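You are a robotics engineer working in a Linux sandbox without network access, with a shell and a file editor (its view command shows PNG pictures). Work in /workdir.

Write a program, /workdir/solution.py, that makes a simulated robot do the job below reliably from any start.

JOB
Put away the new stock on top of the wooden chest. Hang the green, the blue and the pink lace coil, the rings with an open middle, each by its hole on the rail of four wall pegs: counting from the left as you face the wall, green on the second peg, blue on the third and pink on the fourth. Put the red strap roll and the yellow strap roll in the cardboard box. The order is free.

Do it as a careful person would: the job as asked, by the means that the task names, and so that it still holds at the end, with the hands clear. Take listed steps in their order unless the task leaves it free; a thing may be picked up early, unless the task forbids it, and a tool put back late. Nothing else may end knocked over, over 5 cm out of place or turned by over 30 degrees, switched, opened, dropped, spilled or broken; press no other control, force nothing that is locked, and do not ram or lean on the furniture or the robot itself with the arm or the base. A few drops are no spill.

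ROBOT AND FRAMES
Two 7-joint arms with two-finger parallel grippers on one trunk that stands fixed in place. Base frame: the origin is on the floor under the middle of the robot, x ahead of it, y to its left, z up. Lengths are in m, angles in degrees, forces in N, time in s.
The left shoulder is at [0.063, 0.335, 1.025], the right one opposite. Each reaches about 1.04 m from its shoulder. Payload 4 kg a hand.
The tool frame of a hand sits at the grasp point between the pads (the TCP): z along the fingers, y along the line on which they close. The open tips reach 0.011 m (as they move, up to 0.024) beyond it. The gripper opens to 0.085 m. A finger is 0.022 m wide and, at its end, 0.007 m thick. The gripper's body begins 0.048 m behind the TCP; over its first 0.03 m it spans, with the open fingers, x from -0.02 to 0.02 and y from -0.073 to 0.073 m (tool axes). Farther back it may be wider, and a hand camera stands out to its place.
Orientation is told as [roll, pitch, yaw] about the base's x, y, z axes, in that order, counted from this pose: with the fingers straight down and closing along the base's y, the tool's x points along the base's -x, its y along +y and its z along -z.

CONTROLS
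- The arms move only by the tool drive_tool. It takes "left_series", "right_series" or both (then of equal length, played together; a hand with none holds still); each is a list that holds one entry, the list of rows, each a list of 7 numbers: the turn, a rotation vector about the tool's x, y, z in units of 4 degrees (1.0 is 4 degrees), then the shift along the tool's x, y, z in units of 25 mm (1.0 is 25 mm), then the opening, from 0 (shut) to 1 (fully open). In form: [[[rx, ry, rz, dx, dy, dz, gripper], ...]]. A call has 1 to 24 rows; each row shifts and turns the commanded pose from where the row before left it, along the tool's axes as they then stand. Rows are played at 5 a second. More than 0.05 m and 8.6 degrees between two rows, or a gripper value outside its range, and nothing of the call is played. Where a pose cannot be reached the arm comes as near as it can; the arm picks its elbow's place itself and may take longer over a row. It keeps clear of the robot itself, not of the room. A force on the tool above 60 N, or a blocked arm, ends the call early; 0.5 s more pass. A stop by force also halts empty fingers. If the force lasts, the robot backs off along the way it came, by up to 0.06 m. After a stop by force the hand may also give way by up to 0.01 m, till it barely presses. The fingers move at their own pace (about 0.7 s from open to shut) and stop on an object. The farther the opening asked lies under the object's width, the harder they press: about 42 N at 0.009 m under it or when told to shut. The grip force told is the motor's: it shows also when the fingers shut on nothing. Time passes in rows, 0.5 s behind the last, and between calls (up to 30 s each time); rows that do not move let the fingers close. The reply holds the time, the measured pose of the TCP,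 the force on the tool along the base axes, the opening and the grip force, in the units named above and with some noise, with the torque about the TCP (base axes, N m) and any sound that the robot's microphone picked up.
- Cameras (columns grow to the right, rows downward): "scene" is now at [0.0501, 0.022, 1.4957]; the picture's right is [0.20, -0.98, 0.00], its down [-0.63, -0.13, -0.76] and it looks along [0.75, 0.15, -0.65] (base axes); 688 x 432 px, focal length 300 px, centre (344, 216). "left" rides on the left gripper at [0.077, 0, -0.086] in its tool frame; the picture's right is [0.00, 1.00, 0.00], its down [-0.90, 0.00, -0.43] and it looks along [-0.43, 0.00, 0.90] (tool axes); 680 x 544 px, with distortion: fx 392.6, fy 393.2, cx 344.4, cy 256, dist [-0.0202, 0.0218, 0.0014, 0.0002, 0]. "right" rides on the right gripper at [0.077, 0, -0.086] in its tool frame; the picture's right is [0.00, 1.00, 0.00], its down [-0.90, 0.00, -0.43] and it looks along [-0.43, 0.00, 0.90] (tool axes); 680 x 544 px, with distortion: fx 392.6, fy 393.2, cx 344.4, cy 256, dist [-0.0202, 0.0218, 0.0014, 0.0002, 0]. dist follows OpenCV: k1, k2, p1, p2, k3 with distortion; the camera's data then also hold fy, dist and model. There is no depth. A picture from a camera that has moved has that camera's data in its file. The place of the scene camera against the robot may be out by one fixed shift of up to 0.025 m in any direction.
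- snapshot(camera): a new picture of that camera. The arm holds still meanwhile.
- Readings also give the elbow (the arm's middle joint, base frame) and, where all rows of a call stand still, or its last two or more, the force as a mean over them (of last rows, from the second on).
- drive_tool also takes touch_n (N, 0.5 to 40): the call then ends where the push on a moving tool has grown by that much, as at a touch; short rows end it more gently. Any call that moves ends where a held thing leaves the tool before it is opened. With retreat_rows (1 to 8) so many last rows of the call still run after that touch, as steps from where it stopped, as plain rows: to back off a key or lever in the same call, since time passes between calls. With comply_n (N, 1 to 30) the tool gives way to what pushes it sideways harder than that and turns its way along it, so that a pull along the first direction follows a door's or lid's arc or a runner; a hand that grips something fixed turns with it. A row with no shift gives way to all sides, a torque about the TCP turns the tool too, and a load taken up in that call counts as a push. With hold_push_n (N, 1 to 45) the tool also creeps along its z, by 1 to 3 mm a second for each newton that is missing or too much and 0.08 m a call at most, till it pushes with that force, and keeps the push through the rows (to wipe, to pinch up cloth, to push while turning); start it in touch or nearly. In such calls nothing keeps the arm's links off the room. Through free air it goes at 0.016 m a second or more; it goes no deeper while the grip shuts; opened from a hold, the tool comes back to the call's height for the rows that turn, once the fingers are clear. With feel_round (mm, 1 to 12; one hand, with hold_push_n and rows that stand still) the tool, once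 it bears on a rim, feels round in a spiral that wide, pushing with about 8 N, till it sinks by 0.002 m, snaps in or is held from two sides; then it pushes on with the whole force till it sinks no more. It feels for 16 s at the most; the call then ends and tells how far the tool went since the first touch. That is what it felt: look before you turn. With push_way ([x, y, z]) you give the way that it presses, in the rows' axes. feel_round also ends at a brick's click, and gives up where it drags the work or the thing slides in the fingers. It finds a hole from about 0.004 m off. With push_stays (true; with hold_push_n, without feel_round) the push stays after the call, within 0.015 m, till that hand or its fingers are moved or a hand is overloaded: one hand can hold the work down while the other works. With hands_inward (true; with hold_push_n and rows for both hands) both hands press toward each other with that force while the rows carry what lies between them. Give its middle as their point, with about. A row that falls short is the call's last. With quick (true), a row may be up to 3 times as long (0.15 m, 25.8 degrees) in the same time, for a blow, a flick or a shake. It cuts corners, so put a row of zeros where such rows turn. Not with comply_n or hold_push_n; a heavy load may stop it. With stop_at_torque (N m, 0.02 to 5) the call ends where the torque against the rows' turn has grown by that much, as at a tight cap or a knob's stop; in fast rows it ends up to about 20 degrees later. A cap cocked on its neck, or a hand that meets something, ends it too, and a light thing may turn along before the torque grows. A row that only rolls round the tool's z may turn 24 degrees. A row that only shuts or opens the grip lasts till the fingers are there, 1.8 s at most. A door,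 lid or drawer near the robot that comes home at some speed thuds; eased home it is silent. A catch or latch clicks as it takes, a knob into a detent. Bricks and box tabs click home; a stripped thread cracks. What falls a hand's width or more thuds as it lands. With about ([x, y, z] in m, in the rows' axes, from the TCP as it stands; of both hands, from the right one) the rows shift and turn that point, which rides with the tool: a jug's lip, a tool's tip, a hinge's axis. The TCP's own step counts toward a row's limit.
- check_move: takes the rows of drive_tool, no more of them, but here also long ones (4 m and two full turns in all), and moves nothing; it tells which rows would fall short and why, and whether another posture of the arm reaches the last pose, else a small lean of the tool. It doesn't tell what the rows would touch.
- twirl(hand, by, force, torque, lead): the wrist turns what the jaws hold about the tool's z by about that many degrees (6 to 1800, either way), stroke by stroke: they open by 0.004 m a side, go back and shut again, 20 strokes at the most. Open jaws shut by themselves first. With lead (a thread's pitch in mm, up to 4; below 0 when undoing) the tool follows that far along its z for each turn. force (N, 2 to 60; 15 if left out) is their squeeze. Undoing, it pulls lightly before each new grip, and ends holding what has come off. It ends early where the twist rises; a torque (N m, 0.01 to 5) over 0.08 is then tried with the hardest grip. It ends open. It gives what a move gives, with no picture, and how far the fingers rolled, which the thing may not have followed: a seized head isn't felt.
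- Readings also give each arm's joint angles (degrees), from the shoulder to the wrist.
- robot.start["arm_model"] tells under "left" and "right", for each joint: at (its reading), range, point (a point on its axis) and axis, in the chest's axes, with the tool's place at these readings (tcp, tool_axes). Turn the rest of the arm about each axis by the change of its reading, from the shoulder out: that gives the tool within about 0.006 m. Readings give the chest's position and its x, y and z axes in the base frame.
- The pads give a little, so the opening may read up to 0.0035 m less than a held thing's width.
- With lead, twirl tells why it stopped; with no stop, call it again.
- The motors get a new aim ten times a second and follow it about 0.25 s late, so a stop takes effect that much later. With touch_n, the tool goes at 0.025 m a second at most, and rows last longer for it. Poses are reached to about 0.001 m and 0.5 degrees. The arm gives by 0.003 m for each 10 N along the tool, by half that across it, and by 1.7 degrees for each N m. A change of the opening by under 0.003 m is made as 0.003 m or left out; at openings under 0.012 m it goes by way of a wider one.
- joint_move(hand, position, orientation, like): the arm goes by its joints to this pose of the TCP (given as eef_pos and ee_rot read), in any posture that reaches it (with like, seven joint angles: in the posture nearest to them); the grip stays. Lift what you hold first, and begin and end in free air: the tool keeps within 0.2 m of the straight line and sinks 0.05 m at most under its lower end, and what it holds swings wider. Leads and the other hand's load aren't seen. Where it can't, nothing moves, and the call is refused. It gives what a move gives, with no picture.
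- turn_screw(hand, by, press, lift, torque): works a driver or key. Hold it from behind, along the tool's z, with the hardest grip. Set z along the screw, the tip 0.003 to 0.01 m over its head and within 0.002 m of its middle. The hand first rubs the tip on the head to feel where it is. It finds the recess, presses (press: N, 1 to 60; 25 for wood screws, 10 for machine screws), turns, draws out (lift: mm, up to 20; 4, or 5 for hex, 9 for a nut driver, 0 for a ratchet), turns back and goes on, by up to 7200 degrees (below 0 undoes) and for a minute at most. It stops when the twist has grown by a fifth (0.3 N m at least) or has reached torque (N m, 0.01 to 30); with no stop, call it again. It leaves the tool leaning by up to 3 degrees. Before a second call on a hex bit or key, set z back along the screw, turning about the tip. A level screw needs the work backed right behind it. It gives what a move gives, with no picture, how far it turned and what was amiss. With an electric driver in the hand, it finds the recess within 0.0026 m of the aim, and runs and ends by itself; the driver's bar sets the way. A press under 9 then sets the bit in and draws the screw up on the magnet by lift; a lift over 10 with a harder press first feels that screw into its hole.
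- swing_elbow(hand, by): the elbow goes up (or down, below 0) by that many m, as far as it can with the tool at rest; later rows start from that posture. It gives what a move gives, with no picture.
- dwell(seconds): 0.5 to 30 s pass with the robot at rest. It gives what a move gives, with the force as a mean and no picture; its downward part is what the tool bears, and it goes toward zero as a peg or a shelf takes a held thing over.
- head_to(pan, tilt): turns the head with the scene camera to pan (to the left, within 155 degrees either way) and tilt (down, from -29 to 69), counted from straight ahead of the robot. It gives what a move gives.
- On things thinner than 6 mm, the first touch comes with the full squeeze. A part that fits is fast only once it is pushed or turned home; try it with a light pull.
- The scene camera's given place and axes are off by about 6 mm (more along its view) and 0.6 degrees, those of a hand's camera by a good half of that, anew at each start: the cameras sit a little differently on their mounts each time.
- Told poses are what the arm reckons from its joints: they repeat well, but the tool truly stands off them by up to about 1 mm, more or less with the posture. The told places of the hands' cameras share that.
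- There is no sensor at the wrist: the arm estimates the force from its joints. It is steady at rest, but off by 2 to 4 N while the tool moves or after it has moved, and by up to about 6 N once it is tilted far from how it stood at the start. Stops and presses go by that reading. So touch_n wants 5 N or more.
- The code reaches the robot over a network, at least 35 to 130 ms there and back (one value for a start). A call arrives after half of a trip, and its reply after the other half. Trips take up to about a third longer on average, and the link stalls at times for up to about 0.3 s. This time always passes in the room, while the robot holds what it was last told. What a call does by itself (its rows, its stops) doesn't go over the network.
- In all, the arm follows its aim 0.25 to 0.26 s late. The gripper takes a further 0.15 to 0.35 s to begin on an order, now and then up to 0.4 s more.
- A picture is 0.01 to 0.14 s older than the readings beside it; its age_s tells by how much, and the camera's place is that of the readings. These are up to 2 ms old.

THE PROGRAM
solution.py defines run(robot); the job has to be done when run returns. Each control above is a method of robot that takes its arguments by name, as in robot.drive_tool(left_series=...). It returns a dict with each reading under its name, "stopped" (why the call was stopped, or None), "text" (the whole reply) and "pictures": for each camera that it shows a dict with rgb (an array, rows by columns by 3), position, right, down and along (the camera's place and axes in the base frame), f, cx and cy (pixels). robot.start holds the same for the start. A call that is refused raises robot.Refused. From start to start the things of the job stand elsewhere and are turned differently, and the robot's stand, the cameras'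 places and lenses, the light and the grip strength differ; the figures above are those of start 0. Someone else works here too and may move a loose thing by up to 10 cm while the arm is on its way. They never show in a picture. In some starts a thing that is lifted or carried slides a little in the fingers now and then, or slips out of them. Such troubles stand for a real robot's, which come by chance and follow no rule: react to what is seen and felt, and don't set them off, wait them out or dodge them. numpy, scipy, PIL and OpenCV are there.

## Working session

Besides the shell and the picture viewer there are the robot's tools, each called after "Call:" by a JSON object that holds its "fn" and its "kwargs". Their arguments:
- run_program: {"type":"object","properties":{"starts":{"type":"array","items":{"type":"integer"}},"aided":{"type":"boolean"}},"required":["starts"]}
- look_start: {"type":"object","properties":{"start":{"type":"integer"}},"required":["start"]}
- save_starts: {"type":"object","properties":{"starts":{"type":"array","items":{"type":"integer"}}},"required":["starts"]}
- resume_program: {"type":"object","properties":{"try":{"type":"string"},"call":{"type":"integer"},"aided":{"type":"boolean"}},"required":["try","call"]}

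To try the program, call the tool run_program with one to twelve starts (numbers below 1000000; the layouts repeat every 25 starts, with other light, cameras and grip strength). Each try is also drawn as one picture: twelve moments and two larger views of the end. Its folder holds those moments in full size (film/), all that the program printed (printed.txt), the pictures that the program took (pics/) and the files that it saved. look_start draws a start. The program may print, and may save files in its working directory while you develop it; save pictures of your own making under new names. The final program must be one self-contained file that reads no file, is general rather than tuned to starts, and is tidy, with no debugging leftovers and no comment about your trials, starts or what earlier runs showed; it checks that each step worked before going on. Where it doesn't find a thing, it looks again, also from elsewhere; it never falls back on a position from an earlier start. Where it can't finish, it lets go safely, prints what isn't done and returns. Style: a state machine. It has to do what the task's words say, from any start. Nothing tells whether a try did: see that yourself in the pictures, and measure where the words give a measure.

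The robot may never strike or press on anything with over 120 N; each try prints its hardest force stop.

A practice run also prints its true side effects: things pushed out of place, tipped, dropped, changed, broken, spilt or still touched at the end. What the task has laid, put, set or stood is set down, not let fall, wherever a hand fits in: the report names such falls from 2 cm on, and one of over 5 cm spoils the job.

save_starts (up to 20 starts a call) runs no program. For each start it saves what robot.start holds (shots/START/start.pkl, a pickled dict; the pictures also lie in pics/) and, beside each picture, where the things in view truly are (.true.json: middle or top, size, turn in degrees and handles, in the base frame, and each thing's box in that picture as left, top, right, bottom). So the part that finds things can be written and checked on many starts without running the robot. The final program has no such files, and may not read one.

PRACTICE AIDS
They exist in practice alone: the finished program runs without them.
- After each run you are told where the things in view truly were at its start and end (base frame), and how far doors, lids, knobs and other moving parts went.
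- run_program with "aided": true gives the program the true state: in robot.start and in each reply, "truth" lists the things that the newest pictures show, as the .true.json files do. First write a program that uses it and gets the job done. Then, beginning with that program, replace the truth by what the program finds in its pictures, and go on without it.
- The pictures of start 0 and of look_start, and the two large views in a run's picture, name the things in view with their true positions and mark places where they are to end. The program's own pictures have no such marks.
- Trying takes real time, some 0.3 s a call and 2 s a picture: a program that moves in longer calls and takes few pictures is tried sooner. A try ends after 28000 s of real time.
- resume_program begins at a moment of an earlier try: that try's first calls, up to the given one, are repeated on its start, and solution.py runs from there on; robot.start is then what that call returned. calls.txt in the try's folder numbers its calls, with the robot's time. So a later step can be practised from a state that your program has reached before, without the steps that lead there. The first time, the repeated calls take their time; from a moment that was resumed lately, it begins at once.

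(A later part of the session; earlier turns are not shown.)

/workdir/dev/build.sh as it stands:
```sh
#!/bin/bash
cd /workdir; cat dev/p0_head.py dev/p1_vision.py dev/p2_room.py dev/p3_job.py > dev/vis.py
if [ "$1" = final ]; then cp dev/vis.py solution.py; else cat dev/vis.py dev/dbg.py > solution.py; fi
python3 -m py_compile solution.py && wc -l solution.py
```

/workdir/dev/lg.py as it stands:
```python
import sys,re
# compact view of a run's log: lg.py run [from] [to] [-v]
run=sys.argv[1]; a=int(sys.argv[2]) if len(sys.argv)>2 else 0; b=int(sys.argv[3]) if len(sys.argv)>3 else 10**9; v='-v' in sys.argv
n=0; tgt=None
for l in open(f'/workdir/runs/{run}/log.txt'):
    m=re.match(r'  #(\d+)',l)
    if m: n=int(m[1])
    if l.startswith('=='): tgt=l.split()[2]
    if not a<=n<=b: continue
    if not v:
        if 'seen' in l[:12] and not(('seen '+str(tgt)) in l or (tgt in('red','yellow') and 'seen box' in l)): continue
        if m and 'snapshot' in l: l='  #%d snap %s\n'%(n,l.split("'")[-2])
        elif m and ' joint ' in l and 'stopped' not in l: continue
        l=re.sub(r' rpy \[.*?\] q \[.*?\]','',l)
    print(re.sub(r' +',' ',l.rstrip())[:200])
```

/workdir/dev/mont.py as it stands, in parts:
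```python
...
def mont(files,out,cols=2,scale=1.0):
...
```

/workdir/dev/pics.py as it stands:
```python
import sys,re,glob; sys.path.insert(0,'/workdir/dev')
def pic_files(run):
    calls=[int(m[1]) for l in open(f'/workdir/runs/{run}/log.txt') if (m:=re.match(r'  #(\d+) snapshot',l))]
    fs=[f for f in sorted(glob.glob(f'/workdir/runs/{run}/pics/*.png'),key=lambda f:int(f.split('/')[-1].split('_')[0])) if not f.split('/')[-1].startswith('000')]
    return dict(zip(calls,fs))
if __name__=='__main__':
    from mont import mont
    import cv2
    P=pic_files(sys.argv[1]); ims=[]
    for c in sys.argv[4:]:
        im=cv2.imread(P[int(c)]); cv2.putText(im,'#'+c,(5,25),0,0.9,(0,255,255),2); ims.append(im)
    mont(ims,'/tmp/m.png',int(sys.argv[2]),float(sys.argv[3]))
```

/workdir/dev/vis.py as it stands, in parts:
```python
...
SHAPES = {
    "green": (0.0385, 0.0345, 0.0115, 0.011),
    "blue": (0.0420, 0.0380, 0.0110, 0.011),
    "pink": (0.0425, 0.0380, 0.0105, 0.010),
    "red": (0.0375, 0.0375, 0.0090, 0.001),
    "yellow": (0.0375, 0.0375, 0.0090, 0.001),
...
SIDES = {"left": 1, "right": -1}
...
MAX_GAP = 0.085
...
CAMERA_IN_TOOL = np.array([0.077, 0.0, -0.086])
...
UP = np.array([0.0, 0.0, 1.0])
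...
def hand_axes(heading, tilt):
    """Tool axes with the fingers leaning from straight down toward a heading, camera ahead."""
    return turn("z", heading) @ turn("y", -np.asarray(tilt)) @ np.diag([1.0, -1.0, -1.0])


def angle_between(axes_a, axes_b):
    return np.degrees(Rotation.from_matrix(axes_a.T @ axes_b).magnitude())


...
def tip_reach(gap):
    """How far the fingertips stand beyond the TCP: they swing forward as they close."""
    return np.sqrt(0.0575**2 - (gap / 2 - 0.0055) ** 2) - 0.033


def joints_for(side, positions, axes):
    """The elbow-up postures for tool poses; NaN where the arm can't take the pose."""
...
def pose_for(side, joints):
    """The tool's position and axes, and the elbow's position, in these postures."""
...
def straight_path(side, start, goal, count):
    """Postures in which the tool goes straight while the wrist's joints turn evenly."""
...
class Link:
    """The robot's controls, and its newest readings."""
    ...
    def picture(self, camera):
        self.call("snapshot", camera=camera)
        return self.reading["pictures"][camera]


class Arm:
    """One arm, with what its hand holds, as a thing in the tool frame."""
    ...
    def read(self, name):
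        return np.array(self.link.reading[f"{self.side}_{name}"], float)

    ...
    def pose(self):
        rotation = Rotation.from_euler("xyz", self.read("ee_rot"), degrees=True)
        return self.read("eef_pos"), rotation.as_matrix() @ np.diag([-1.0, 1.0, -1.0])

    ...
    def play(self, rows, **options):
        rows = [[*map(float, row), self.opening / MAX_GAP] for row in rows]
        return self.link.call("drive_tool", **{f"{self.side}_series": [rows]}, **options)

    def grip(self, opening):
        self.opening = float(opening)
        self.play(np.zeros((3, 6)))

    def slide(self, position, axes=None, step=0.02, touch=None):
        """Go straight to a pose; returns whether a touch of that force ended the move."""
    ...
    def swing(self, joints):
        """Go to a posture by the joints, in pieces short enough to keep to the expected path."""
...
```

```bash
cd /workdir && python3 dev/lg.py 010_start4 | cut -c1-170 | head -260; cat runs/011_start4/out.txt | head -40
```

```text
== FIND_CHEST None call 0
 #3 snap left
 #6 snap right
 #9 head_to {'pan': 0, 'tilt': 35}
 #10 snap scene
== FIND_PEGS None call 10
 #12 snap left
 #14 snap left
 #17 snap right
 #19 snap right
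 room [0.8983 0.0099 0.8638] -0.23298421254864368 [ 0.7928 0.2491 1.1612 0.791 0.0895 1.1626 0.7907 -0.0693 1.1631 0.7909 -0.2278 1.1633] {'left': array([0.0004, 0.0049, 
== FEEL_TOP None call 19
 #21 47.1 drive r p [0.6078, 0.0109, 0.968] F [-0.3, 0.3, 1.6] gap 0.0
 #22 50.5 drive r p [0.608, 0.0112, 0.8998] F [0.3, -0.8, 0.3] gap 0.0
 #23 55.3 drive r p [0.6085, 0.0111, 0.883] F [-0.6, -1.5, 2.2] gap 0.0 stopped in row 21 (right hand): the force on the tool changed by as much as was asked; the command
 #24 56.8 drive r p [0.608, 0.0109, 0.9674] F [1.4, -1.9, -1.1] gap 0.0
 #25 58.8 drive r p [0.608, 0.0109, 0.9675] F [0.9, -2.1, -0.6] gap 0.0853
 room [0.8983 0.0099 0.8588] -0.23298421254864368 [ 0.7928 0.2491 1.1612 0.791 0.0895 1.1626 0.7907 -0.0693 1.1631 0.7909 -0.2278 1.1633] {'left': array([0.0004, 0.0049, 
== SURVEY None call 25
 #28 snap scene
== AIM red call 28
 plan grasp cost 3.4 left [0.745 0.0418 0.8778] heading -5 tilt 20 open 0.085 direct True (0.9s)
 #32 snap left
 seen red [0.7538 0.0429 0.8683] yaw 0 lean 0 mf 0.3 dbt 2.1 * | true [0.753, 0.043, 0.869] yaw 140 tilt 0 err [ 0.8 -0.1 -0.7]
 plan grasp cost 1.9 left [0.7512 0.0431 0.8778] heading -5 tilt 20 open 0.085 direct True (0.8s)
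 #33 73.1 drive l p [0.7511, 0.0433, 0.9587] F [0.5, -1.0, 0.3] gap 0.0853
 #34 snap left
 seen red [0.7538 0.0429 0.868 ] yaw 180 lean 0 mf 0.3 dbt 2.3 * | true [0.753, 0.043, 0.869] yaw 140 tilt 0 err [ 0.8 -0.1 -1. ]
 seen box [0.7685 0.2925 0.8838] yaw 85 lean 0 mf 3.1 dbt 8.9 * | true [0.733, 0.269, 0.885] yaw 178 tilt 0 err [35.5 23.5 -1.2]
== GRASP red call 34
 #35 77.5 drive l p [0.7513, 0.0431, 0.8768] F [1.3, 0.4, 0.9] gap 0.0853
 #36 snap left
 in hand [-0.0017 -0.0001 0.0096] level tilt 23 yaw 175 | true [0.753, 0.043, 0.869] yaw 140 tilt 0 err [-0. 0.1 -1.8]
 #37 79.5 drive l p [0.7519, 0.0428, 0.8786] F [1.1, -0.1, 3.1] gap 0.0741
 #38 80.9 drive l p [0.7504, 0.0428, 0.9563] F [1.5, -1.4, -0.3] gap 0.0741
== BOX red call 38
 #39 snap scene
 seen box [0.7268 0.2613 0.8834] yaw 177 lean 0 mf 2.5 dbt 13.2 * | true [0.733, 0.269, 0.885] yaw 178 tilt 0 err [-6.2 -7.7 -1.6]
 plan boxing cost 0.8 [0.6845 0.2524 0.8801] heading -33 tilt 23 open 0.085 direct True (0.4s)
 #41 snap left
 in hand [-0.0021 0.0001 0.0097] level tilt 22 yaw 176 | true [0.686, 0.252, 0.951] yaw 113 tilt 3 err [-0.4 -0.6 -0.1]
 #42 snap scene
 seen box [0.726 0.2611 0.8834] yaw 177 lean 0 mf 2.1 dbt 13.5 * | true [0.733, 0.269, 0.885] yaw 178 tilt 0 err [-7. -7.9 -1.6]
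 #43 snap left
 seen box [0.7836 0.3226 0.8838] yaw 64 lean 0 mf 3.7 dbt 3.5 * | true [0.733, 0.269, 0.885] yaw 178 tilt 0 err [50.6 53.6 -1.2]
 plan boxing cost 0.3 [0.7761 0.2828 0.881 ] heading -56 tilt 22 open 0.085 direct True (0.3s)
 #45 snap left
 in hand [-0.0044 0.0004 0.0098] level tilt 22 yaw 177 | true [0.776, 0.284, 0.95] yaw 87 tilt 2 err [-0.3 -0.8 -0.5]
 #46 snap scene
 seen box [0.7261 0.2601 0.8835] yaw 177 lean 0 mf 2.2 dbt 13.5 * | true [0.733, 0.269, 0.885] yaw 178 tilt 0 err [-6.9 -8.9 -1.5]
 #47 snap left
 seen box [0.7327 0.2675 0.8836] yaw 179 lean 0 mf 0.4 dbt 3.8 * | true [0.733, 0.269, 0.885] yaw 178 tilt 0 err [-0.3 -1.5 -1.4]
 plan boxing cost 0.7 [0.783 0.2542 0.8819] heading -46 tilt 22 open 0.085 direct True (0.4s)
 #48 92.8 drive l p [0.7822, 0.2536, 0.9627] F [1.5, -0.6, -0.5] gap 0.0741
 #49 snap left
 in hand [-0.005 0.0005 0.0108] level tilt 20 yaw 179 | true [0.782, 0.255, 0.951] yaw 95 tilt 3 err [-0.6 -1.2 -0.2]
 #50 snap scene
 seen box [0.7274 0.2608 0.8835] yaw 178 lean 0 mf 1.7 dbt 13.2 | true [0.733, 0.269, 0.885] yaw 178 tilt 0 err [-5.6 -8.2 -1.5]
 #51 snap left
 seen box [0.7326 0.2674 0.8836] yaw 179 lean 0 mf 0.3 dbt 4.0 * | true [0.733, 0.269, 0.885] yaw 178 tilt 0 err [-0.4 -1.6 -1.4]
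 #52 97.9 drive l p [0.783, 0.2533, 0.8898] F [1.5, -1.5, 1.2] gap 0.0741
 #53 100.3 drive l p [0.783, 0.2542, 0.8859] F [0.4, -0.7, 2.4] gap 0.0741 stopped in row 9 (left hand): the force on the tool changed by as much as was asked; the comman
 #54 102.0 drive l p [0.7831, 0.2542, 0.886] F [1.4, -0.5, 1.6] gap 0.0853
 #55 103.4 drive l p [0.7822, 0.2543, 0.9616] F [0.9, -0.4, -0.9] gap 0.0853
== SURVEY red call 55
 #59 snap scene
 seen box [0.7259 0.2602 0.8834] yaw 178 lean 0 mf 1.8 dbt 13.2 | true [0.733, 0.269, 0.885] yaw 178 tilt 0 err [-7.1 -8.8 -1.6]
 seen red [0.7844 0.2494 0.8708] yaw 180 lean 0 mf 1.3 dbt 13.8 | true [0.783, 0.255, 0.873] yaw 96 tilt 0 err [ 1.4 -5.6 -2.2]
== AIM yellow call 59
 plan grasp cost 4.8 left [ 0.7595 -0.1095 0.878 ] heading -20 tilt 30 open 0.085 direct True (0.5s)
 #63 snap left
 seen yellow [ 0.7639 -0.1082 0.8682] yaw 180 lean 0 mf 0.3 dbt 2.0 * | true [0.763, -0.107, 0.869] yaw 131 tilt 0 err [ 0.9 -1.2 -0.8]
 plan grasp cost 3.0 left [ 0.7603 -0.1068 0.878 ] heading -20 tilt 30 open 0.085 direct True (0.4s)
 #64 118.3 drive l p [0.7607, -0.1068, 0.9589] F [2.1, -0.7, 0.4] gap 0.0853
 #65 snap left
 seen yellow [ 0.7637 -0.1084 0.8682] yaw 180 lean 0 mf 0.3 dbt 2.0 * | true [0.763, -0.107, 0.869] yaw 131 tilt 0 err [ 0.7 -1.4 -0.8]
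== GRASP yellow call 65
 #66 122.6 drive l p [0.76, -0.1061, 0.8771] F [1.3, -1.4, 0.2] gap 0.0853
 #67 snap left
 in hand [-0.0015 0.0009 0.0099] level tilt 33 yaw 154 | true [0.763, -0.107, 0.869] yaw 131 tilt 0 err [ 0.1 -1.2 -1.3]
 #68 124.7 drive l p [0.7601, -0.1064, 0.8792] F [0.0, -1.1, 2.8] gap 0.0744
 #69 126.2 drive l p [0.7599, -0.107, 0.9552] F [0.9, -1.8, -0.9] gap 0.0744
== BOX yellow call 69
 #70 snap scene
 plan boxing cost 2.2 [0.6993 0.2782 0.8807] heading 29 tilt 33 open 0.085 direct True (0.2s)
 #73 snap left
 in hand [-0.0017 -0.0004 0.0109] level tilt 35 yaw 165 | true [0.703, 0.281, 0.952] yaw 179 tilt 2 err [ 0. -0.1 -0.5]
 #74 snap scene
 seen box [0.7261 0.2603 0.8835] yaw 178 lean 0 mf 2.3 dbt 13.2 | true [0.733, 0.269, 0.885] yaw 178 tilt 0 err [-6.9 -8.7 -1.5]
 #75 snap left
 #76 135.6 drive l p [0.6995, 0.2783, 0.8878] F [-0.1, -2.0, 0.6] gap 0.0744
 #77 137.8 drive l p [0.6996, 0.2779, 0.8841] F [1.0, -1.1, 2.1] gap 0.0744 stopped in row 8 (left hand): the force on the tool changed by as much as was asked; the comma
 #78 139.4 drive l p [0.6996, 0.2779, 0.8841] F [1.0, -1.5, 1.8] gap 0.0853
 #79 140.8 drive l p [0.6988, 0.279, 0.9616] F [1.1, -1.9, 1.0] gap 0.0853
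== SURVEY yellow call 79
 #81 snap scene
 seen box [0.7259 0.2605 0.8834] yaw 178 lean 0 mf 1.8 dbt 13.2 | true [0.733, 0.269, 0.885] yaw 178 tilt 0 err [-7.1 -8.5 -1.6]
 seen yellow [0.7029 0.2753 0.8709] yaw 180 lean 0 mf 1.6 dbt 18.5 | true [0.703, 0.281, 0.873] yaw 179 tilt 0 err [-0.1 -5.7 -2.1]
== AIM green call 81
 plan grasp cost 2.5 left [0.4934 0.1461 0.8795] heading -25 tilt 20 open 0.085 direct True (0.3s)
 #83 snap left
 seen green [0.5013 0.1519 0.8696] yaw 165 lean 0 mf 0.4 dbt 2.0 * | true [0.501, 0.153, 0.871] yaw 171 tilt 0 err [ 0.3 -1.1 -1.4]
 plan grasp cost 1.5 left [0.4982 0.153 0.8795] heading -20 tilt 20 open 0.085 direct True (0.2s)
 #84 149.7 drive l p [0.4983, 0.1531, 0.9596] F [0.9, -0.2, -0.5] gap 0.0853
 #85 snap left
 seen green [0.5016 0.1521 0.8696] yaw 166 lean 0 mf 0.5 dbt 2.0 * | true [0.501, 0.153, 0.871] yaw 171 tilt 0 err [ 0.6 -0.9 -1.4]
== GRASP green call 85
 #86 154.0 drive l p [0.4984, 0.1528, 0.8795] F [0.2, -1.1, 1.5] gap 0.0853
 #87 snap left
 in hand [-0.0025 -0.0006 0.0145] level tilt 29 yaw 173 | true [0.501, 0.153, 0.871] yaw 171 tilt 0 err [ 0.1 -0.5 -6. ]
 #88 156.0 drive l p [0.4981, 0.1525, 0.8798] F [0.5, -0.7, 1.4] gap 0.0688
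 #89 157.4 drive l p [0.4981, 0.1533, 0.9596] F [0.6, -0.4, -0.8] gap 0.0688
== HANG green call 89
 plan hanging cost 0.2 [0.8191 0.0894 1.1536] heading -0 tilt 111 open 0.085 direct True (0.0s)
!! SETBACK HANG joint_move was refused: it found no way there; nothing moved
== RECOVER green call 92
== RELAY green call 92
 plan relay cost 0.9 [0.5742 0.0437 0.8842] heading -30 tilt 29 open 0.085 direct True (0.3s)
 #95 172.7 drive l p [0.573, 0.0439, 0.8916] F [1.2, -0.4, 0.9] gap 0.0688
 #96 176.3 drive l p [0.5755, 0.0432, 0.8807] F [0.5, -1.0, 2.5] gap 0.0688 stopped in row 16 (left hand): the force on the tool changed by as much as was asked; the comm
 #97 178.1 drive l p [0.5744, 0.0434, 0.8806] F [0.6, 0.1, 0.5] gap 0.0853
 #98 179.7 drive l p [0.5742, 0.044, 0.9645] F [1.3, -0.3, -0.6] gap 0.0853
== SURVEY green call 98
 #100 snap scene
 seen green [0.5751 0.0369 0.8702] yaw 167 lean 0 mf 0.6 dbt 11.3 | true [0.579, 0.041, 0.871] yaw 162 tilt 0 err [-3.9 -4.1 -0.8]
== AIM green call 100
 plan grasp cost 2.5 left [0.5771 0.0415 0.8791] heading -20 tilt 10 open 0.085 direct True (0.3s)
 #102 snap left
 seen green [0.5791 0.041 0.8697] yaw 156 lean 0 mf 0.5 dbt 2.0 * | true [0.579, 0.041, 0.871] yaw 162 tilt 0 err [ 0.1 -0. -1.3]
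 plan grasp cost 1.6 left [0.5761 0.0424 0.8795] heading -25 tilt 20 open 0.085 direct True (0.2s)
 #103 187.9 drive l p [0.5758, 0.0426, 0.9597] F [0.7, -1.3, 0.1] gap 0.0853
 #104 snap left
 seen green [0.579 0.0408 0.8696] yaw 157 lean 0 mf 0.5 dbt 2.0 * | true [0.579, 0.041, 0.871] yaw 162 tilt 0 err [ 0. -0.2 -1.4]
== GRASP green call 104
 #105 192.3 drive l p [0.5759, 0.0428, 0.8806] F [0.8, -0.6, 0.3] gap 0.0853
 #106 snap left
 in hand [-0.0027 0.0003 0.0157] level tilt 29 yaw 179 | true [0.579, 0.041, 0.871] yaw 162 tilt 0 err [-0.6 0.4 -6.1]
 #107 194.6 drive l p [0.5763, 0.0423, 0.8814] F [1.1, 0.0, 3.3] gap 0.0679
 #108 195.9 drive l p [0.5755, 0.0423, 0.9588] F [-0.1, 0.1, 0.6] gap 0.0673
== HANG green call 108
 plan hanging cost 0.2 [0.8179 0.0894 1.1534] heading -0 tilt 111 open 0.085 direct True (0.0s)
 #113 snap left
 in hand [-0.0021 -0.0004 0.0163] level tilt 30 yaw 178 | true [0.745, 0.09, 1.169] yaw 104 tilt 91 err [4.9 0.4 0.3]
 plan hanging cost 0.2 [0.8177 0.089 1.1523] heading -0 tilt 112 open 0.085 direct True (0.0s)
 #114 210.9 drive l p [0.8179, 0.0896, 1.1538] F [1.6, -3.0, 1.2] gap 0.0673
 #115 snap left
 in hand [-0.002 -0.0005 0.0166] level tilt 31 yaw 179 | true [0.829, 0.09, 1.157] yaw 105 tilt 91 err [5.1 0.1 1. ]
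 #116 215.0 drive l p [0.8171, 0.0892, 1.143] F [3.3, -3.0, 1.6] gap 0.0673 stopped in row 16 (left hand): the force on the tool changed by as much as was asked; the comm
 #117 216.6 drive l p [0.8171, 0.0892, 1.143] F [2.0, -2.1, 0.8] gap 0.0853
 #118 218.2 drive l p [0.7323, 0.0893, 1.1548] F [1.3, -2.7, 0.1] gap 0.0853
== SURVEY green call 118
 #123 snap scene
 seen green [0.8383 0.0881 1.138 ] yaw 95 lean 88 mf 0.4 dbt 12.0 | true [0.828, 0.088, 1.146] yaw 105 tilt 91 err [10.3 0.1 -8. ]
== AIM blue call 123
 plan grasp cost 4.1 right [ 0.5111 -0.1062 0.8775] heading 80 tilt 20 open 0.085 direct True (0.3s)
 #125 snap right
 seen blue [ 0.5089 -0.1021 0.8675] yaw 93 lean 0 mf 1.0 dbt 2.0 * | true [0.511, -0.103, 0.871] yaw 96 tilt 0 err [-2.1 0.9 -3.5]
 plan grasp cost 2.2 right [ 0.5087 -0.1046 0.8775] heading 85 tilt 20 open 0.085 direct True (0.1s)
 #126 235.9 drive r p [0.5088, -0.1048, 0.9569] F [-0.6, -2.1, 0.1] gap 0.0853
 #127 snap right
 seen blue [ 0.5089 -0.1023 0.8676] yaw 93 lean 0 mf 0.9 dbt 2.0 * | true [0.511, -0.103, 0.871] yaw 96 tilt 0 err [-2.1 0.7 -3.4]
== GRASP blue call 127
 #128 239.9 drive r p [0.5078, -0.1054, 0.8767] F [1.7, -1.2, 0.4] gap 0.0853
 #129 snap right
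 in hand [-0.0034 0.0011 0.015 ] level tilt 20 yaw 169 | true [0.511, -0.103, 0.871] yaw 96 tilt 0 err [-2. -0.7 -9.5]
 #130 241.8 drive r p [0.5086, -0.1052, 0.88] F [0.3, -0.7, 3.1] gap 0.0741
 #131 243.2 drive r p [0.5081, -0.1043, 0.955] F [1.2, -1.4, -1.6] gap 0.0285 stopped in row 4 (right hand): the held thing left the tool; the commanded pose is now the m
!! SETBACK GRASP stopped in row 4 (right hand): the held thing left the tool; the commanded pose is now the measured one
== RECOVER blue call 131
== RELAY blue call 131
 plan relay cost 0.8 [0.5766 0.0112 0.8857] heading 0 tilt 20 open 0.085 direct True (0.5s)
 #133 254.4 drive r p [0.5762, 0.0111, 0.8932] F [1.1, -0.6, 1.4] gap 0.0
 #134 257.8 drive r p [0.5767, 0.0107, 0.8851] F [0.3, -0.8, 1.9] gap 0.0 stopped in row 14 (right hand): the force on the tool changed by as much as was asked; the comma
 #135 260.0 drive r p [0.5767, 0.0111, 0.8854] F [-0.3, -0.6, 1.5] gap 0.0853
 #136 261.5 drive r p [0.5762, 0.0113, 0.966] F [0.4, 1.0, -0.8] gap 0.0853
== SURVEY blue call 136
 #138 snap scene
 seen blue [ 0.5214 -0.1047 0.8697] yaw 98 lean 0 mf 0.5 dbt 10.9 * | true [0.522, -0.103, 0.871] yaw 96 tilt 0 err [-0.6 -1.7 -1.3]
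== AIM blue call 138
 plan grasp cost 4.1 right [ 0.5207 -0.101 0.8777] heading -80 tilt 30 open 0.085 direct True (0.2s)
 #141 snap right
 seen blue [ 0.52 -0.1027 0.8679] yaw 93 lean 0 mf 0.7 dbt 2.1 * | true [0.522, -0.103, 0.871] yaw 96 tilt 0 err [-2. 0.3 -3.1]
 plan grasp cost 2.5 right [ 0.5198 -0.1001 0.8775] heading -85 tilt 20 open 0.085 direct True (0.1s)
 #142 274.6 drive r p [0.5203, -0.1001, 0.9572] F [0.5, -1.6, -0.6] gap 0.0853
 #143 snap right
 seen blue [ 0.52 -0.1028 0.8679] yaw 94 lean 0 mf 0.6 dbt 2.0 * | true [0.522, -0.103, 0.871] yaw 96 tilt 0 err [-2. 0.2 -3.1]
== GRASP blue call 143
 #144 278.7 drive r p [0.5206, -0.1015, 0.8773] F [-0.4, 0.3, -0.4] gap 0.0853
 #145 snap right
 in hand [-0.0048 0.0006 0.0147] level tilt 23 yaw 2 | true [0.522, -0.103, 0.871] yaw 96 tilt 0 err [-1.9 0.9 -9.1]
 #146 281.2 drive r p [0.5208, -0.1008, 0.8776] F [-1.9, 0.7, -0.6] gap 0.0753
 #147 282.6 drive r p [0.5197, -0.0999, 0.9568] F [0.7, -1.2, -0.9] gap 0.0753
== HANG blue call 147
 plan hanging cost 0.3 [ 0.8178 -0.0695 1.1579] heading -0 tilt 105 open 0.085 direct True (0.0s)
 #153 snap right
 in hand [-0.0049 0.0004 0.0193] level tilt 19 yaw 6 | true [0.75, -0.072, 1.173] yaw 21 tilt 86 err [ 4.6 2.4 -3.2]
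 plan hanging cost 0.3 [ 0.8133 -0.0691 1.1581] heading -0 tilt 101 open 0.085 direct True (0.0s)
 #154 297.1 drive r p [0.7279, -0.0684, 1.1702] F [2.9, 1.2, 0.9] gap 0.0707
 #155 snap right
 in hand [-0.0051 0.0006 0.0211] level tilt 23 yaw 7 | true [0.744, -0.072, 1.173] yaw 7 tilt 82 err [ 5.6 3. -3.8]
 plan hanging cost 0.3 [ 0.8116 -0.0688 1.1565] heading -0 tilt 105 open 0.085 direct True (0.0s)
 #156 301.5 drive r p [0.8128, -0.0686, 1.1584] F [1.1, -0.3, 0.1] gap 0.0707
 #157 snap right
 in hand [-0.0054 0.0004 0.0222] level tilt 27 yaw 7 | true [0.828, -0.071, 1.161] yaw 7 tilt 82 err [ 7.6 2. -3.6]
 #158 306.0 drive r p [0.8123, -0.0679, 1.1437] F [2.6, 2.5, 3.5] gap 0.0707 stopped in row 19 (right hand): the force on the tool changed by as much as was asked; the co
 #159 307.6 drive r p [0.8128, -0.0689, 1.1441] F [1.8, 1.2, 0.1] gap 0.0853
 #160 309.1 drive r p [0.7278, -0.069, 1.1559] F [1.8, 0.0, 1.6] gap 0.0853
== SURVEY blue call 160
 #164 snap scene
 seen blue [ 0.8437 -0.0689 1.1372] yaw 82 lean 87 mf 0.5 dbt 12.0 | true [0.831, -0.07, 1.146] yaw 145 tilt 89 err [12.7 1.1 -8.8]
== AIM pink call 164
 plan grasp cost 2.7 right [ 0.4906 -0.2086 0.8775] heading -15 tilt 20 open 0.085 direct True (0.2s)
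 #166 snap right
 seen pink [ 0.4923 -0.211 0.868 ] yaw 170 lean 0 mf 0.4 dbt 2.0 * | true [0.494, -0.211, 0.871] yaw 162 tilt 0 err [-1.7 -0. -3. ]
 plan grasp cost 1.8 right [ 0.4898 -0.2106 0.8775] heading -10 tilt 20 open 0.085 direct True (0.1s)
 #167 324.1 drive r p [0.4892, -0.211, 0.9571] F [0.9, -1.8, 0.4] gap 0.0853
 #168 snap right
 seen pink [ 0.4923 -0.2111 0.868 ] yaw 169 lean 0 mf 0.4 dbt 2.0 * | true [0.494, -0.211, 0.871] yaw 162 tilt 0 err [-1.7 -0.1 -3. ]
== GRASP pink call 168
 #169 328.2 drive r p [0.4893, -0.2106, 0.8774] F [0.1, 0.0, 1.8] gap 0.0853
 #170 snap right
 in hand [-0.0027 0.0002 0.0136] level tilt 18 yaw 2 | true [0.494, -0.211, 0.871] yaw 162 tilt 0 err [-2.7 -0.2 -7.3]
 #171 330.3 drive r p [0.49, -0.2108, 0.8783] F [0.3, -0.4, 3.9] gap 0.076
 #172 331.7 drive r p [0.4889, -0.2103, 0.9569] F [-0.4, -1.7, -0.4] gap 0.0753
== HANG pink call 172
 plan hanging cost 0.1 [ 0.8196 -0.2279 1.1577] heading -0 tilt 100 open 0.085 direct True (0.0s)
 #173 333.9 joint r p [0.5731, -0.1426, 0.985] F [-0.2, -1.0, 0.9] gap 0.0403 stopped (right hand): the held thing left the tool; the commanded pose is now the measured o
!! SETBACK HANG stopped (right hand): the held thing left the tool; the commanded pose is now the measured one
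== RECOVER pink call 173
== RELAY pink call 173
 plan relay cost 0.4 [0.5768 0.0112 0.8832] heading 0 tilt 18 open 0.085 direct True (0.6s)
 #175 340.9 drive r p [0.5761, 0.0112, 0.8906] F [0.7, -0.1, -0.1] gap 0.0
 #176 343.6 drive r p [0.5759, 0.0113, 0.8852] F [0.8, 0.2, 1.1] gap 0.0 stopped in row 10 (right hand): the force on the tool changed by as much as was asked; the comman
 #177 345.5 drive r p [0.5757, 0.0115, 0.8853] F [0.8, 0.3, 0.8] gap 0.0853
 #178 346.9 drive r p [0.5771, 0.011, 0.9632] F [0.9, -2.0, 1.5] gap 0.0853
== SURVEY pink call 178
 #180 snap scene
 seen pink [ 0.5932 -0.0877 0.8693] yaw 152 lean 0 mf 0.7 dbt 11.5 * | true [0.594, -0.086, 0.871] yaw 138 tilt 0 err [-0.8 -1.7 -1.7]
== AIM pink call 180
 plan grasp cost 3.4 right [ 0.5909 -0.0867 0.8775] heading -25 tilt 20 open 0.085 direct True (0.2s)
 #182 snap right
 seen pink [ 0.5919 -0.0862 0.8679] yaw 145 lean 0 mf 0.4 dbt 2.0 * | true [0.594, -0.086, 0.871] yaw 138 tilt 0 err [-2.1 -0.2 -3.1]
 plan grasp cost 1.9 right [ 0.5897 -0.0849 0.8775] heading -30 tilt 20 open 0.085 direct True (0.1s)
 #183 355.9 drive r p [0.5898, -0.0848, 0.9583] F [0.5, 0.1, -0.7] gap 0.0853
 #184 snap right
 seen pink [ 0.5919 -0.0858 0.8681] yaw 145 lean 0 mf 0.4 dbt 2.0 * | true [0.594, -0.086, 0.871] yaw 138 tilt 0 err [-2.1 0.2 -2.9]
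== GRASP pink call 184
 #185 360.2 drive r p [0.5903, -0.085, 0.8767] F [0.9, -0.1, 0.9] gap 0.0853
 #186 snap right
 in hand [-0.0034 0.0002 0.0127] level tilt 17 yaw 7 | true [0.594, -0.086, 0.871] yaw 138 tilt 0 err [-2.8 0.2 -7.4]
 #187 362.3 drive r p [0.5902, -0.0848, 0.8771] F [0.9, 0.1, 2.4] gap 0.0753
 #188 363.8 drive r p [0.5902, -0.0857, 0.9566] F [0.3, 0.0, 0.7] gap 0.0753
== HANG pink call 188
 plan hanging cost 0.1 [ 0.8204 -0.2279 1.1586] heading -0 tilt 99 open 0.085 direct True (0.0s)
 #193 snap right
 in hand [-0.0039 0.0006 0.0128] level tilt 19 yaw 14 | true [0.745, -0.229, 1.172] yaw 122 tilt 80 err [ 5. 0.4 -3.4]
 plan hanging cost 0.1 [ 0.8202 -0.2273 1.1587] heading -0 tilt 101 open 0.085 direct True (0.0s)
 #194 378.9 drive r p [0.8205, -0.228, 1.1586] F [-0.1, -0.1, 0.6] gap 0.0744
 #195 snap right
 in hand [-0.0044 0.0006 0.0132] level tilt 19 yaw 15 | true [0.828, -0.229, 1.16] yaw 122 tilt 80 err [ 6.2 0.3 -3.6]
l 9 2.9s err 2.1 0.3 [ 22  13   0 107   1  38  -3] [-10   0 -12   0   5   0  -4]
l 17 3.9s err 1.3 0.3 [ 33  36   0 108 -34 -72  19] [11  0 16  0 -1  5 -7]
l 22 4.8s err 1.5 0.4 [  0 -13   0 108   0  74   0] [-2  0 -1  0  0  0  1]
l 15 3.3s err 1.7 0.7 [  25   34    0   70    0   74 -105] [0 0 0 0 0 0 0]
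l 23 5.8s err 1.0 0.5 [ 34  25   0 102 -54 -42  40] [ 42  13  67   1  30  24 -54]
l 26 6.3s err 2.0 0.4 [  0 -13   0 108   0  74   0] [ 52  -5  35   0  13   2 -18]
l 16 3.6s err 2.6 0.4 [ 28  30   0  85 -28  44  59] [-10   1 -16   0  12  -2  -9]
l 23 5.2s err 1.2 0.2 [ 46  52   0  84 -43 -80  30] [ 1  0  2  0  0  1 -1]
l 29 7.5s err 2.2 0.2 [  0 -13   0 108   0  74   0] [-2  0 -2  0  0  0  0]
r 17 3.8s err 1.3 0.3 [  36   38    0   67   16   85 -124] [0 0 0 0 0 0 0]
r 29 7.1s err 1.5 0.7 [ 36  37   0 106 -37 -72  21] [ 40  18  68   1   3  29 -45]
r 34 8.2s err 2.7 0.6 [  0 -13   0 108   0  74   0] [17 -1 13  1  3  0 -5]
r 17 3.9s err 2.7 0.3 [30 36  0 68 -7 68 47] [ -8   1 -16   0  10   0  -6]
r 18 4.2s err 1.5 0.2 [ 36  31   0 104 -44 -57  29] [ 9  0 13  0  0  4 -6]
r 21 4.6s err 1.3 0.2 [  0 -13   0 108   0  74   0] [0 0 0 0 0 0 0]
r 9 2.9s err 0.9 0.4 [ 16  23   0  88   0  67 -16] [-4  0 -6  0  2  0 -1]
r 17 4.5s err 1.9 0.2 [ 15  18   0 113 -26 -36  19] [ 17   0  22   0   7   2 -11]
r 17 3.8s err 1.3 0.6 [  0 -13   0 108   0  74   0] [ 9  0  7  0  2  0 -2]
r 10 2.4s err 1.8 0.5 [  0  27   0  86 -19  56  65] [-3  0 -5  0  3  0 -2]
r 18 4.0s err 1.9 0.2 [ 15  31   0 119 -15 -74   7] [-13   1 -17   0   0  -2   9]
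r 23 5.0s err 1.0 0.5 [  0 -13   0 108   0  74   0] [ 5  0  4  0  1  0 -1]
l 10 2.3s err 1.6 0.2 [ 21  26   0  87   0  65 -12] [-5  0 -8  0  4  0 -3]
green 1 tip 1.5 0.0685 42.0 [ 1.5 -0.2  0.8] [0.12 0.21 0.  ]
green 4 tip 6.0 0.0667 41.4 [ 1.2 -0.9  3.5] [ 0.    0.28 -0.09]
green 7 tip 19.7 0.0412 32.9 [-2.2 -3.2 30.8] [ 0.67  0.51 -0.14]
```

```bash
cd /workdir && python3 dev/pics.py 010_start4 3 0.75 87 145 186 113 155 193 && ls runs/010_start4 runs/010_start4/film runs/011_start4; tail -75 solution.py
```

```text
runs/010_start4:
calls.txt
film
film.png
job_025.pkl
job_028.pkl
job_055.pkl
job_059.pkl
job_079.pkl
job_081.pkl
job_098.pkl
job_100.pkl
job_118.pkl
job_123.pkl
job_136.pkl
job_138.pkl
job_160.pkl
job_164.pkl
job_178.pkl
job_180.pkl
job_198.pkl
log.txt
pics
printed.txt
solution.py

runs/010_start4/film:
00_0s.png
01_25s.png
02_64s.png
03_81s.png
04_100s.png
05_125s.png
06_163s.png
07_195s.png
08_229s.png
09_279s.png
10_370s.png
11_396s.png

runs/011_start4:
calls.txt
film
film.png
log.txt
out.txt
pics
printed.txt
solution.py
        if control == "snapshot": _TRUTH[0] = r.get("truth")
Link.call = _lcall
def _near(t):
    c = [x for x in (_TRUTH[0] or []) if "centre" in x and "drawer" not in x["name"]]
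    if not c: return ""
    x = min(c, key=lambda x: np.linalg.norm(t.centre - x["centre"]))
    return " | true %s yaw %.0f tilt %s err %s" % (x["centre"], x["yaw"] % 180, x.get("tilt"), np.round((t.centre - x["centre"]) * 1e3, 1))
_obs = Room.observe
def _lobs(self, view, *a):
    seen = _obs(self, view, *a)
    for t in seen.values(): _log("      seen", _fmt(t), "*" if self.things.get(t.name) is t else "", _near(t))
    return seen
Room.observe = _lobs
_lih = Job.look_in_hand
def _llih(self, *a):
    t = _lih(self, *a); w = t.in_base(*self.arm.pose)
    _log("      in hand", t.centre, "level tilt %.0f" % level_tilt(t), "yaw %.0f" % (bearing(t.axes[:, 0]) % 180), _near(w)); return t
Job.look_in_hand = _llih
for _n in ("grasp", "boxing", "hanging", "relay"):
    def _w(f, n):
        def g(self, *a):
            self.depth = getattr(self, "depth", 0) + 1; t0 = _time.time()
            try: p = f(self, *a)
            finally: self.depth -= 1
            if not self.depth:
                if p is None or p.position is None: _log("      plan", n, None)
                else: _log("      plan %s cost %.1f %s %s heading %.0f tilt %.0f open %.3f direct %s (%.1fs)" % (n, p.cost, p.arm.side if p.arm else "", p.position, bearing(p.axes[:, 1]) + 90, np.degrees(np.arctan2(p.axes[2, 0], -p.axes[2, 2])), p.opening, p.direct, _time.time() - t0))
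            return p
        return g
    setattr(Planner, _n, _w(getattr(Planner, _n), _n))
for _s in State:
    def _w(f, s):
        def g(self):
            _log("==", s.name, self.target, "call", _N[0])
            if s is State.SURVEY or s is State.AIM:
                _pk.dump(dict(origin=self.room.origin, axes=self.room.axes, pegs=self.room.pegs, things={k: vars(v) for k, v in self.room.things.items()}, shift=self.shift, wood=self.wood, reading={k: v for k, v in self.link.reading.items() if k != "pictures"}), open("job_%03d.pkl" % _N[0], "wb"))
            try: return f(self)
            except Setback as e:
                _log("!! SETBACK", s.name, e); raise
            except Exception:
                _log(_tb.format_exc()); raise
            finally:
                if s in (State.FIND_PEGS, State.FEEL_TOP) and self.room: _log("   room", self.room.origin, self.room.heading, np.array(self.room.pegs).ravel(), self.shift)
        return g
    setattr(Job, _s.name.lower(), _w(getattr(Job, _s.name.lower()), _s))
def follow(arm, goal):
    start = arm.read("joint angles")
    P, A, _ = pose_for(arm.side, straight_path(arm.side, start, goal, 20))
    n = int(19 * max(np.linalg.norm(np.diff(P, axis=0), axis=1).max() / 0.035, max(angle_between(a, b) for a, b in itertools.pairwise(A)) / 7)) + 2
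    Q = straight_path(arm.side, start, goal, n); P, A, _ = pose_for(arm.side, Q)
    P[0], A[0] = arm.pose
    rows = [[*Rotation.from_matrix(A[k].T @ A[k + 1]).as_rotvec(degrees=True) / 4, *((P[k + 1] - P[k]) @ A[k] / 0.025)] for k in range(n - 1)]
    t = arm.link.reading["clock"]
    for k in range(0, len(rows), 24): arm.play(rows[k:k + 24])
    print(arm.side[0], n, "%.1fs" % (arm.link.reading["clock"] - t), "err %.1f %.1f" % (np.linalg.norm(arm.pose[0] - P[-1]) * 1e3, angle_between(arm.pose[1], A[-1])), goal.astype(int), (arm.read("joint angles") - goal).astype(int), file=OUT, flush=True)
OUT = open("out.txt", "w")
def run(robot):
    link = Link(robot); L, R = Arm(link, "left"), Arm(link, "right")
    for a in (L, R): a.swing(joints_for(a.side, *a.park_pose))
    park = lambda a: joints_for(a.side, *a.park_pose)
    for a, p, h, t, q in ((L, (0.5, 0.15), -20, 20, (0.72, 0.09)), (L, (0.55, 0.1), 80, 0, (0.72, 0.09)), (L, (0.55, -0.05), -70, 30, (0.72, -0.07)), (R, (0.52, -0.1), -85, 20, (0.72, -0.07)), (R, (0.55, 0.0), 75, 10, (0.72, -0.07)), (R, (0.5, -0.2), 0, 0, (0.72, -0.23)), (R, (0.6, -0.25), 55, 20, (0.72, -0.23))):
        try:
            follow(a, joints_for(a.side, np.array([*p, 0.98]), hand_axes(h, t)))
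            follow(a, joints_for(a.side, np.array([*q, 1.17]), hand_axes(0, 82 + t)))
            follow(a, park(a))
        except Setback as e: print(e, file=OUT)
        a.swing(park(a))
    for a, name, c, yaw in ((L, "green", (0.501, 0.153), -9), (R, "blue", (0.511, -0.103), 96), (R, "pink", (0.494, -0.211), -18)):
        ax = hand_axes(yaw, 0); w = 2 * SHAPES[name][1]
        follow(a, joints_for(a.side, np.array([*c, 0.96]), ax))
        for h in (1, 4, 7, 10, 13, 16):
            a.slide(np.array([*c, 0.86 + h / 1000 + tip_reach(w - 0.002)]), ax, step=0.01); a.grip(0)
            print(name, h, "tip %.1f" % ((a.pose[0][2] - tip_reach(a.gap) - 0.86) * 1e3), a.gap, a.read("grip_force"), a.read("contact_force"), a.read("wrist_torque"), file=OUT, flush=True)
            a.grip(MAX_GAP)
        a.slide(np.array([*c, 0.97]), ax); follow(a, park(a))
```

View /tmp/m.png

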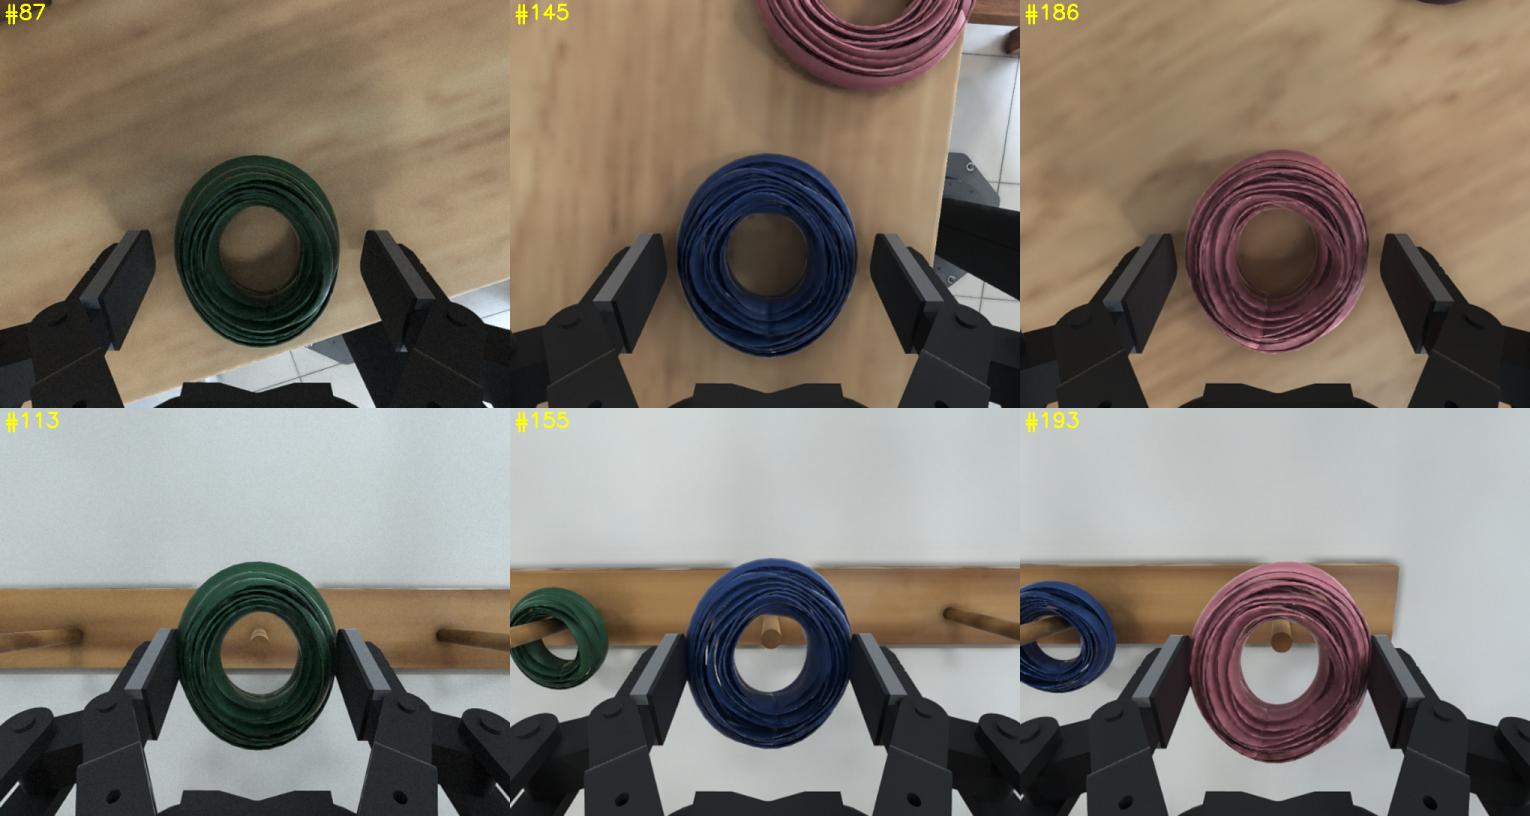

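```bash
cd /workdir && cat > dev/exp2.py <<'EOF'

def follow(arm, goal):
    start = arm.read("joint angles")
    P, A, _ = pose_for(arm.side, straight_path(arm.side, start, goal, 20))
    n = int(19 * max(np.linalg.norm(np.diff(P, axis=0), axis=1).max() / 0.035, max(angle_between(a, b) for a, b in itertools.pairwise(A)) / 7)) + 2
    Q = straight_path(arm.side, start, goal, n); P, A, _ = pose_for(arm.side, Q)
    P[0], A[0] = arm.pose
    rows = [[*Rotation.from_matrix(A[k].T @ A[k + 1]).as_rotvec(degrees=True) / 4, *((P[k + 1] - P[k]) @ A[k] / 0.025)] for k in range(n - 1)]
    for k in range(0, len(rows), 24): arm.play(rows[k:k + 24])
OUT = open("out.txt", "w")
def say(*a): print(*a, file=OUT, flush=True)
def run(robot):
    link = Link(robot); L, R = Arm(link, "left"), Arm(link, "right")
    for a in (L, R): a.swing(joints_for(a.side, *a.park_pose))
    park = lambda a: joints_for(a.side, *a.park_pose)
    for a, b, name, c, yaw in ((L, R, "green", (0.501, 0.153), -9), (R, L, "pink", (0.494, -0.211), -18), (R, L, "blue", (0.511, -0.103), 96)):
      try:
        ax = hand_axes(yaw, 0); w = 2 * SHAPES[name][1]
        follow(a, joints_for(a.side, np.array([*c, 0.94]), ax))
        low = np.array([*c, 0.8603 + tip_reach(w - 0.001)])
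        a.slide(low, ax, step=0.01); a.grip(0)
        say(name, "tip %.1f" % ((a.pose[0][2] - tip_reach(a.gap) - 0.86) * 1e3), a.gap, a.read("grip_force"), a.read("contact_force"))
        a.slide(np.array([*c, 0.96]), ax); say("  lifted", a.gap)
        show = np.array([0.56, 0.0, 1.0]), hand_axes(-75 * a.sign, 90)
        follow(a, joints_for(a.side, *show)); say("  shown", a.gap)
        centre = show[0] + 0.006 * show[1][:, 2]
        vax = hand_axes(105 * a.sign - 30 * a.sign, 25)
        follow(b, joints_for(b.side, centre + 0.2 * UP - vax @ CAMERA_IN_TOOL, vax))
        link.picture(b.side); link.picture(a.side); say("  seen", a.gap, a.pose)
        follow(b, park(b))
        follow(a, joints_for(a.side, np.array([*c, 0.96]), ax)); say("  back", a.gap)
        a.slide(low + 0.001 * UP, ax, step=0.01); a.grip(MAX_GAP)
        a.slide(np.array([*c, 0.97]), ax); follow(a, park(a)); a.swing(park(a))
      except Setback as e:
        say(name, e); a.grip(MAX_GAP); a.swing(park(a)); b.swing(park(b))
EOF
dev/build.sh && cat dev/exp2.py >> solution.py && cd dev && python3 -c "
from vis import *
for s,o in (('left','right'),('right','left')):
    g=SIDES[s]; show=np.array([0.56,0,1.0]),hand_axes(-75*g,90); print(joints_for(s,*show))
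    vax=hand_axes(75*g,25); print(joints_for(o,show[0]+0.2*UP-vax@CAMERA_IN_TOOL,vax))
"
```

```text
1389 solution.py
[  4.22860319  49.53876924   0.         111.74018849  71.71940345
 -83.93223582 -17.74387646]
[ 20.53366957  24.77998613   0.          71.91388287 -21.53545423
  69.537959    59.61622575]
[  4.22860319  49.53876924   0.         111.74018849  71.71940345
 -83.93223582 -17.74387646]
[ 20.53366957  24.77998613   0.          71.91388287 -21.53545423
  69.537959    59.61622575]
```

Call:
{"fn": "run_program", "kwargs": {"starts": [4], "aided": true}}

```text
start 4: the program ran to its end; ended at 130 s after 51 calls; force stops 0; side effects: none; picture: runs/012_start4/film.png
truly, at the start (base frame, m): lace coil middle [0.511, -0.103, 0.871], turned 96.0 degrees; third coil peg top [0.835, -0.07, 1.162], turned -90.0 degrees; lace coil middle [0.501, 0.153, 0.871], turned 171.0 degrees; second coil peg top [0.835, 0.09, 1.162], turned -90.0 degrees; lace coil middle [0.494, -0.211, 0.871], turned 162.0 degrees; fourth coil peg top [0.835, -0.23, 1.162], turned -90.0 degrees; wide strap roll middle [0.753, 0.043, 0.869], turned -40.0 degrees; order box middle [0.733, 0.269, 0.885], turned 178.0 degrees; wide strap roll middle [0.763, -0.107, 0.869], turned 131.0 degrees
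truly, at the end (base frame, m): lace coil middle [0.512, -0.103, 0.871], turned 95.0 degrees; third coil peg top [0.835, -0.07, 1.162], turned -90.0 degrees; lace coil middle [0.501, 0.155, 0.871], turned 171.0 degrees; second coil peg top [0.835, 0.09, 1.162], turned -90.0 degrees; lace coil middle [0.494, -0.212, 0.871], turned 162.0 degrees; fourth coil peg top [0.835, -0.23, 1.162], turned -90.0 degrees; wide strap roll middle [0.753, 0.043, 0.869], turned -40.0 degrees; order box middle [0.733, 0.269, 0.885], turned 178.0 degrees; wide strap roll middle [0.763, -0.107, 0.869], turned 131.0 degrees; narrow strap roll middle [0.675, -0.21, 0.866], turned 78.0 degrees
truly, parts that move: top stock chest drawer slides from 0 (shut) to 343 (open) mm: 0 at the start, 0 to 0 on the way, 0 at the end; second stock chest drawer slides from 0 (shut) to 343 (open) mm: 0 at the start, 0 to 0 on the way, 0 at the end
```

```bash
cd /workdir && cat runs/012_start4/out.txt; ls runs/012_start4/pics; cat dev/mont.py; cd dev; python3 -c "
import cv2,glob
from mont import mont
fs=sorted(f for f in glob.glob('../runs/012_start4/pics/*.png') if '/000' not in f)
ims=[cv2.imread(f) for f in fs]
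mont([ims[i] for i in (0,2,4,1,3,5)],'/tmp/m.png',3,0.85)
"
```

```text
green tip 1.6 0.0685 42.2 [0. 0. 3.]
  lifted 0.0685
  shown 0.0685
  seen 0.0685 (array([0.5604, 0.0001, 0.9998]), array([[ 0.0017, -0.9655,  0.2605],
       [-0.003 , -0.2605, -0.9655],
       [ 1.    ,  0.0009, -0.0034]]))
  back 0.0685
pink tip 1.7 0.0753 42.6 [-0.5 -1.3  2.2]
  lifted 0.0753
  shown 0.0753
  seen 0.0753 (array([ 0.5605, -0.0003,  0.9994]), array([[ 0.    ,  0.9655,  0.2605],
       [-0.    , -0.2605,  0.9655],
       [ 1.    , -0.    ,  0.    ]]))
  back 0.0756
blue tip 1.2 0.0753 42.3 [-0.5  0.9  2.2]
  lifted 0.0747
  shown 0.0747
  seen 0.0747 (array([0.5597, 0.0008, 1.0001]), array([[ 0.    ,  0.9655,  0.2605],
       [ 0.    , -0.2605,  0.9655],
       [ 1.    ,  0.    ,  0.    ]]))
  back 0.0747
000_left.json
000_left.png
000_right.json
000_right.png
000_scene.json
000_scene.png
014_right.json
014_right.png
015_left.json
015_left.png
036_left.json
036_left.png
037_right.json
037_right.png
058_left.json
058_left.png
059_right.json
059_right.png
import sys,cv2,numpy as np,os
def mont(files,out,cols=2,scale=1.0):
    ims=[]
    for f in files:
        im=cv2.imread(f) if isinstance(f,str) else f
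        if scale!=1: im=cv2.resize(im,None,fx=scale,fy=scale,interpolation=cv2.INTER_AREA)
        if isinstance(f,str): cv2.putText(im,os.path.basename(f)[:-4],(5,15),0,0.5,(0,255,255),1)
        ims.append(im)
    H=max(i.shape[0] for i in ims); W=max(i.shape[1] for i in ims)
    ims=[cv2.copyMakeBorder(i,0,H-i.shape[0],0,W-i.shape[1],0) for i in ims]
    while len(ims)%cols: ims.append(np.zeros_like(ims[0]))
    cv2.imwrite(out,np.vstack([np.hstack(ims[i:i+cols]) for i in range(0,len(ims),cols)]))
if __name__=='__main__':
    mont(sys.argv[4:],sys.argv[1],int(sys.argv[2]),float(sys.argv[3]))
```

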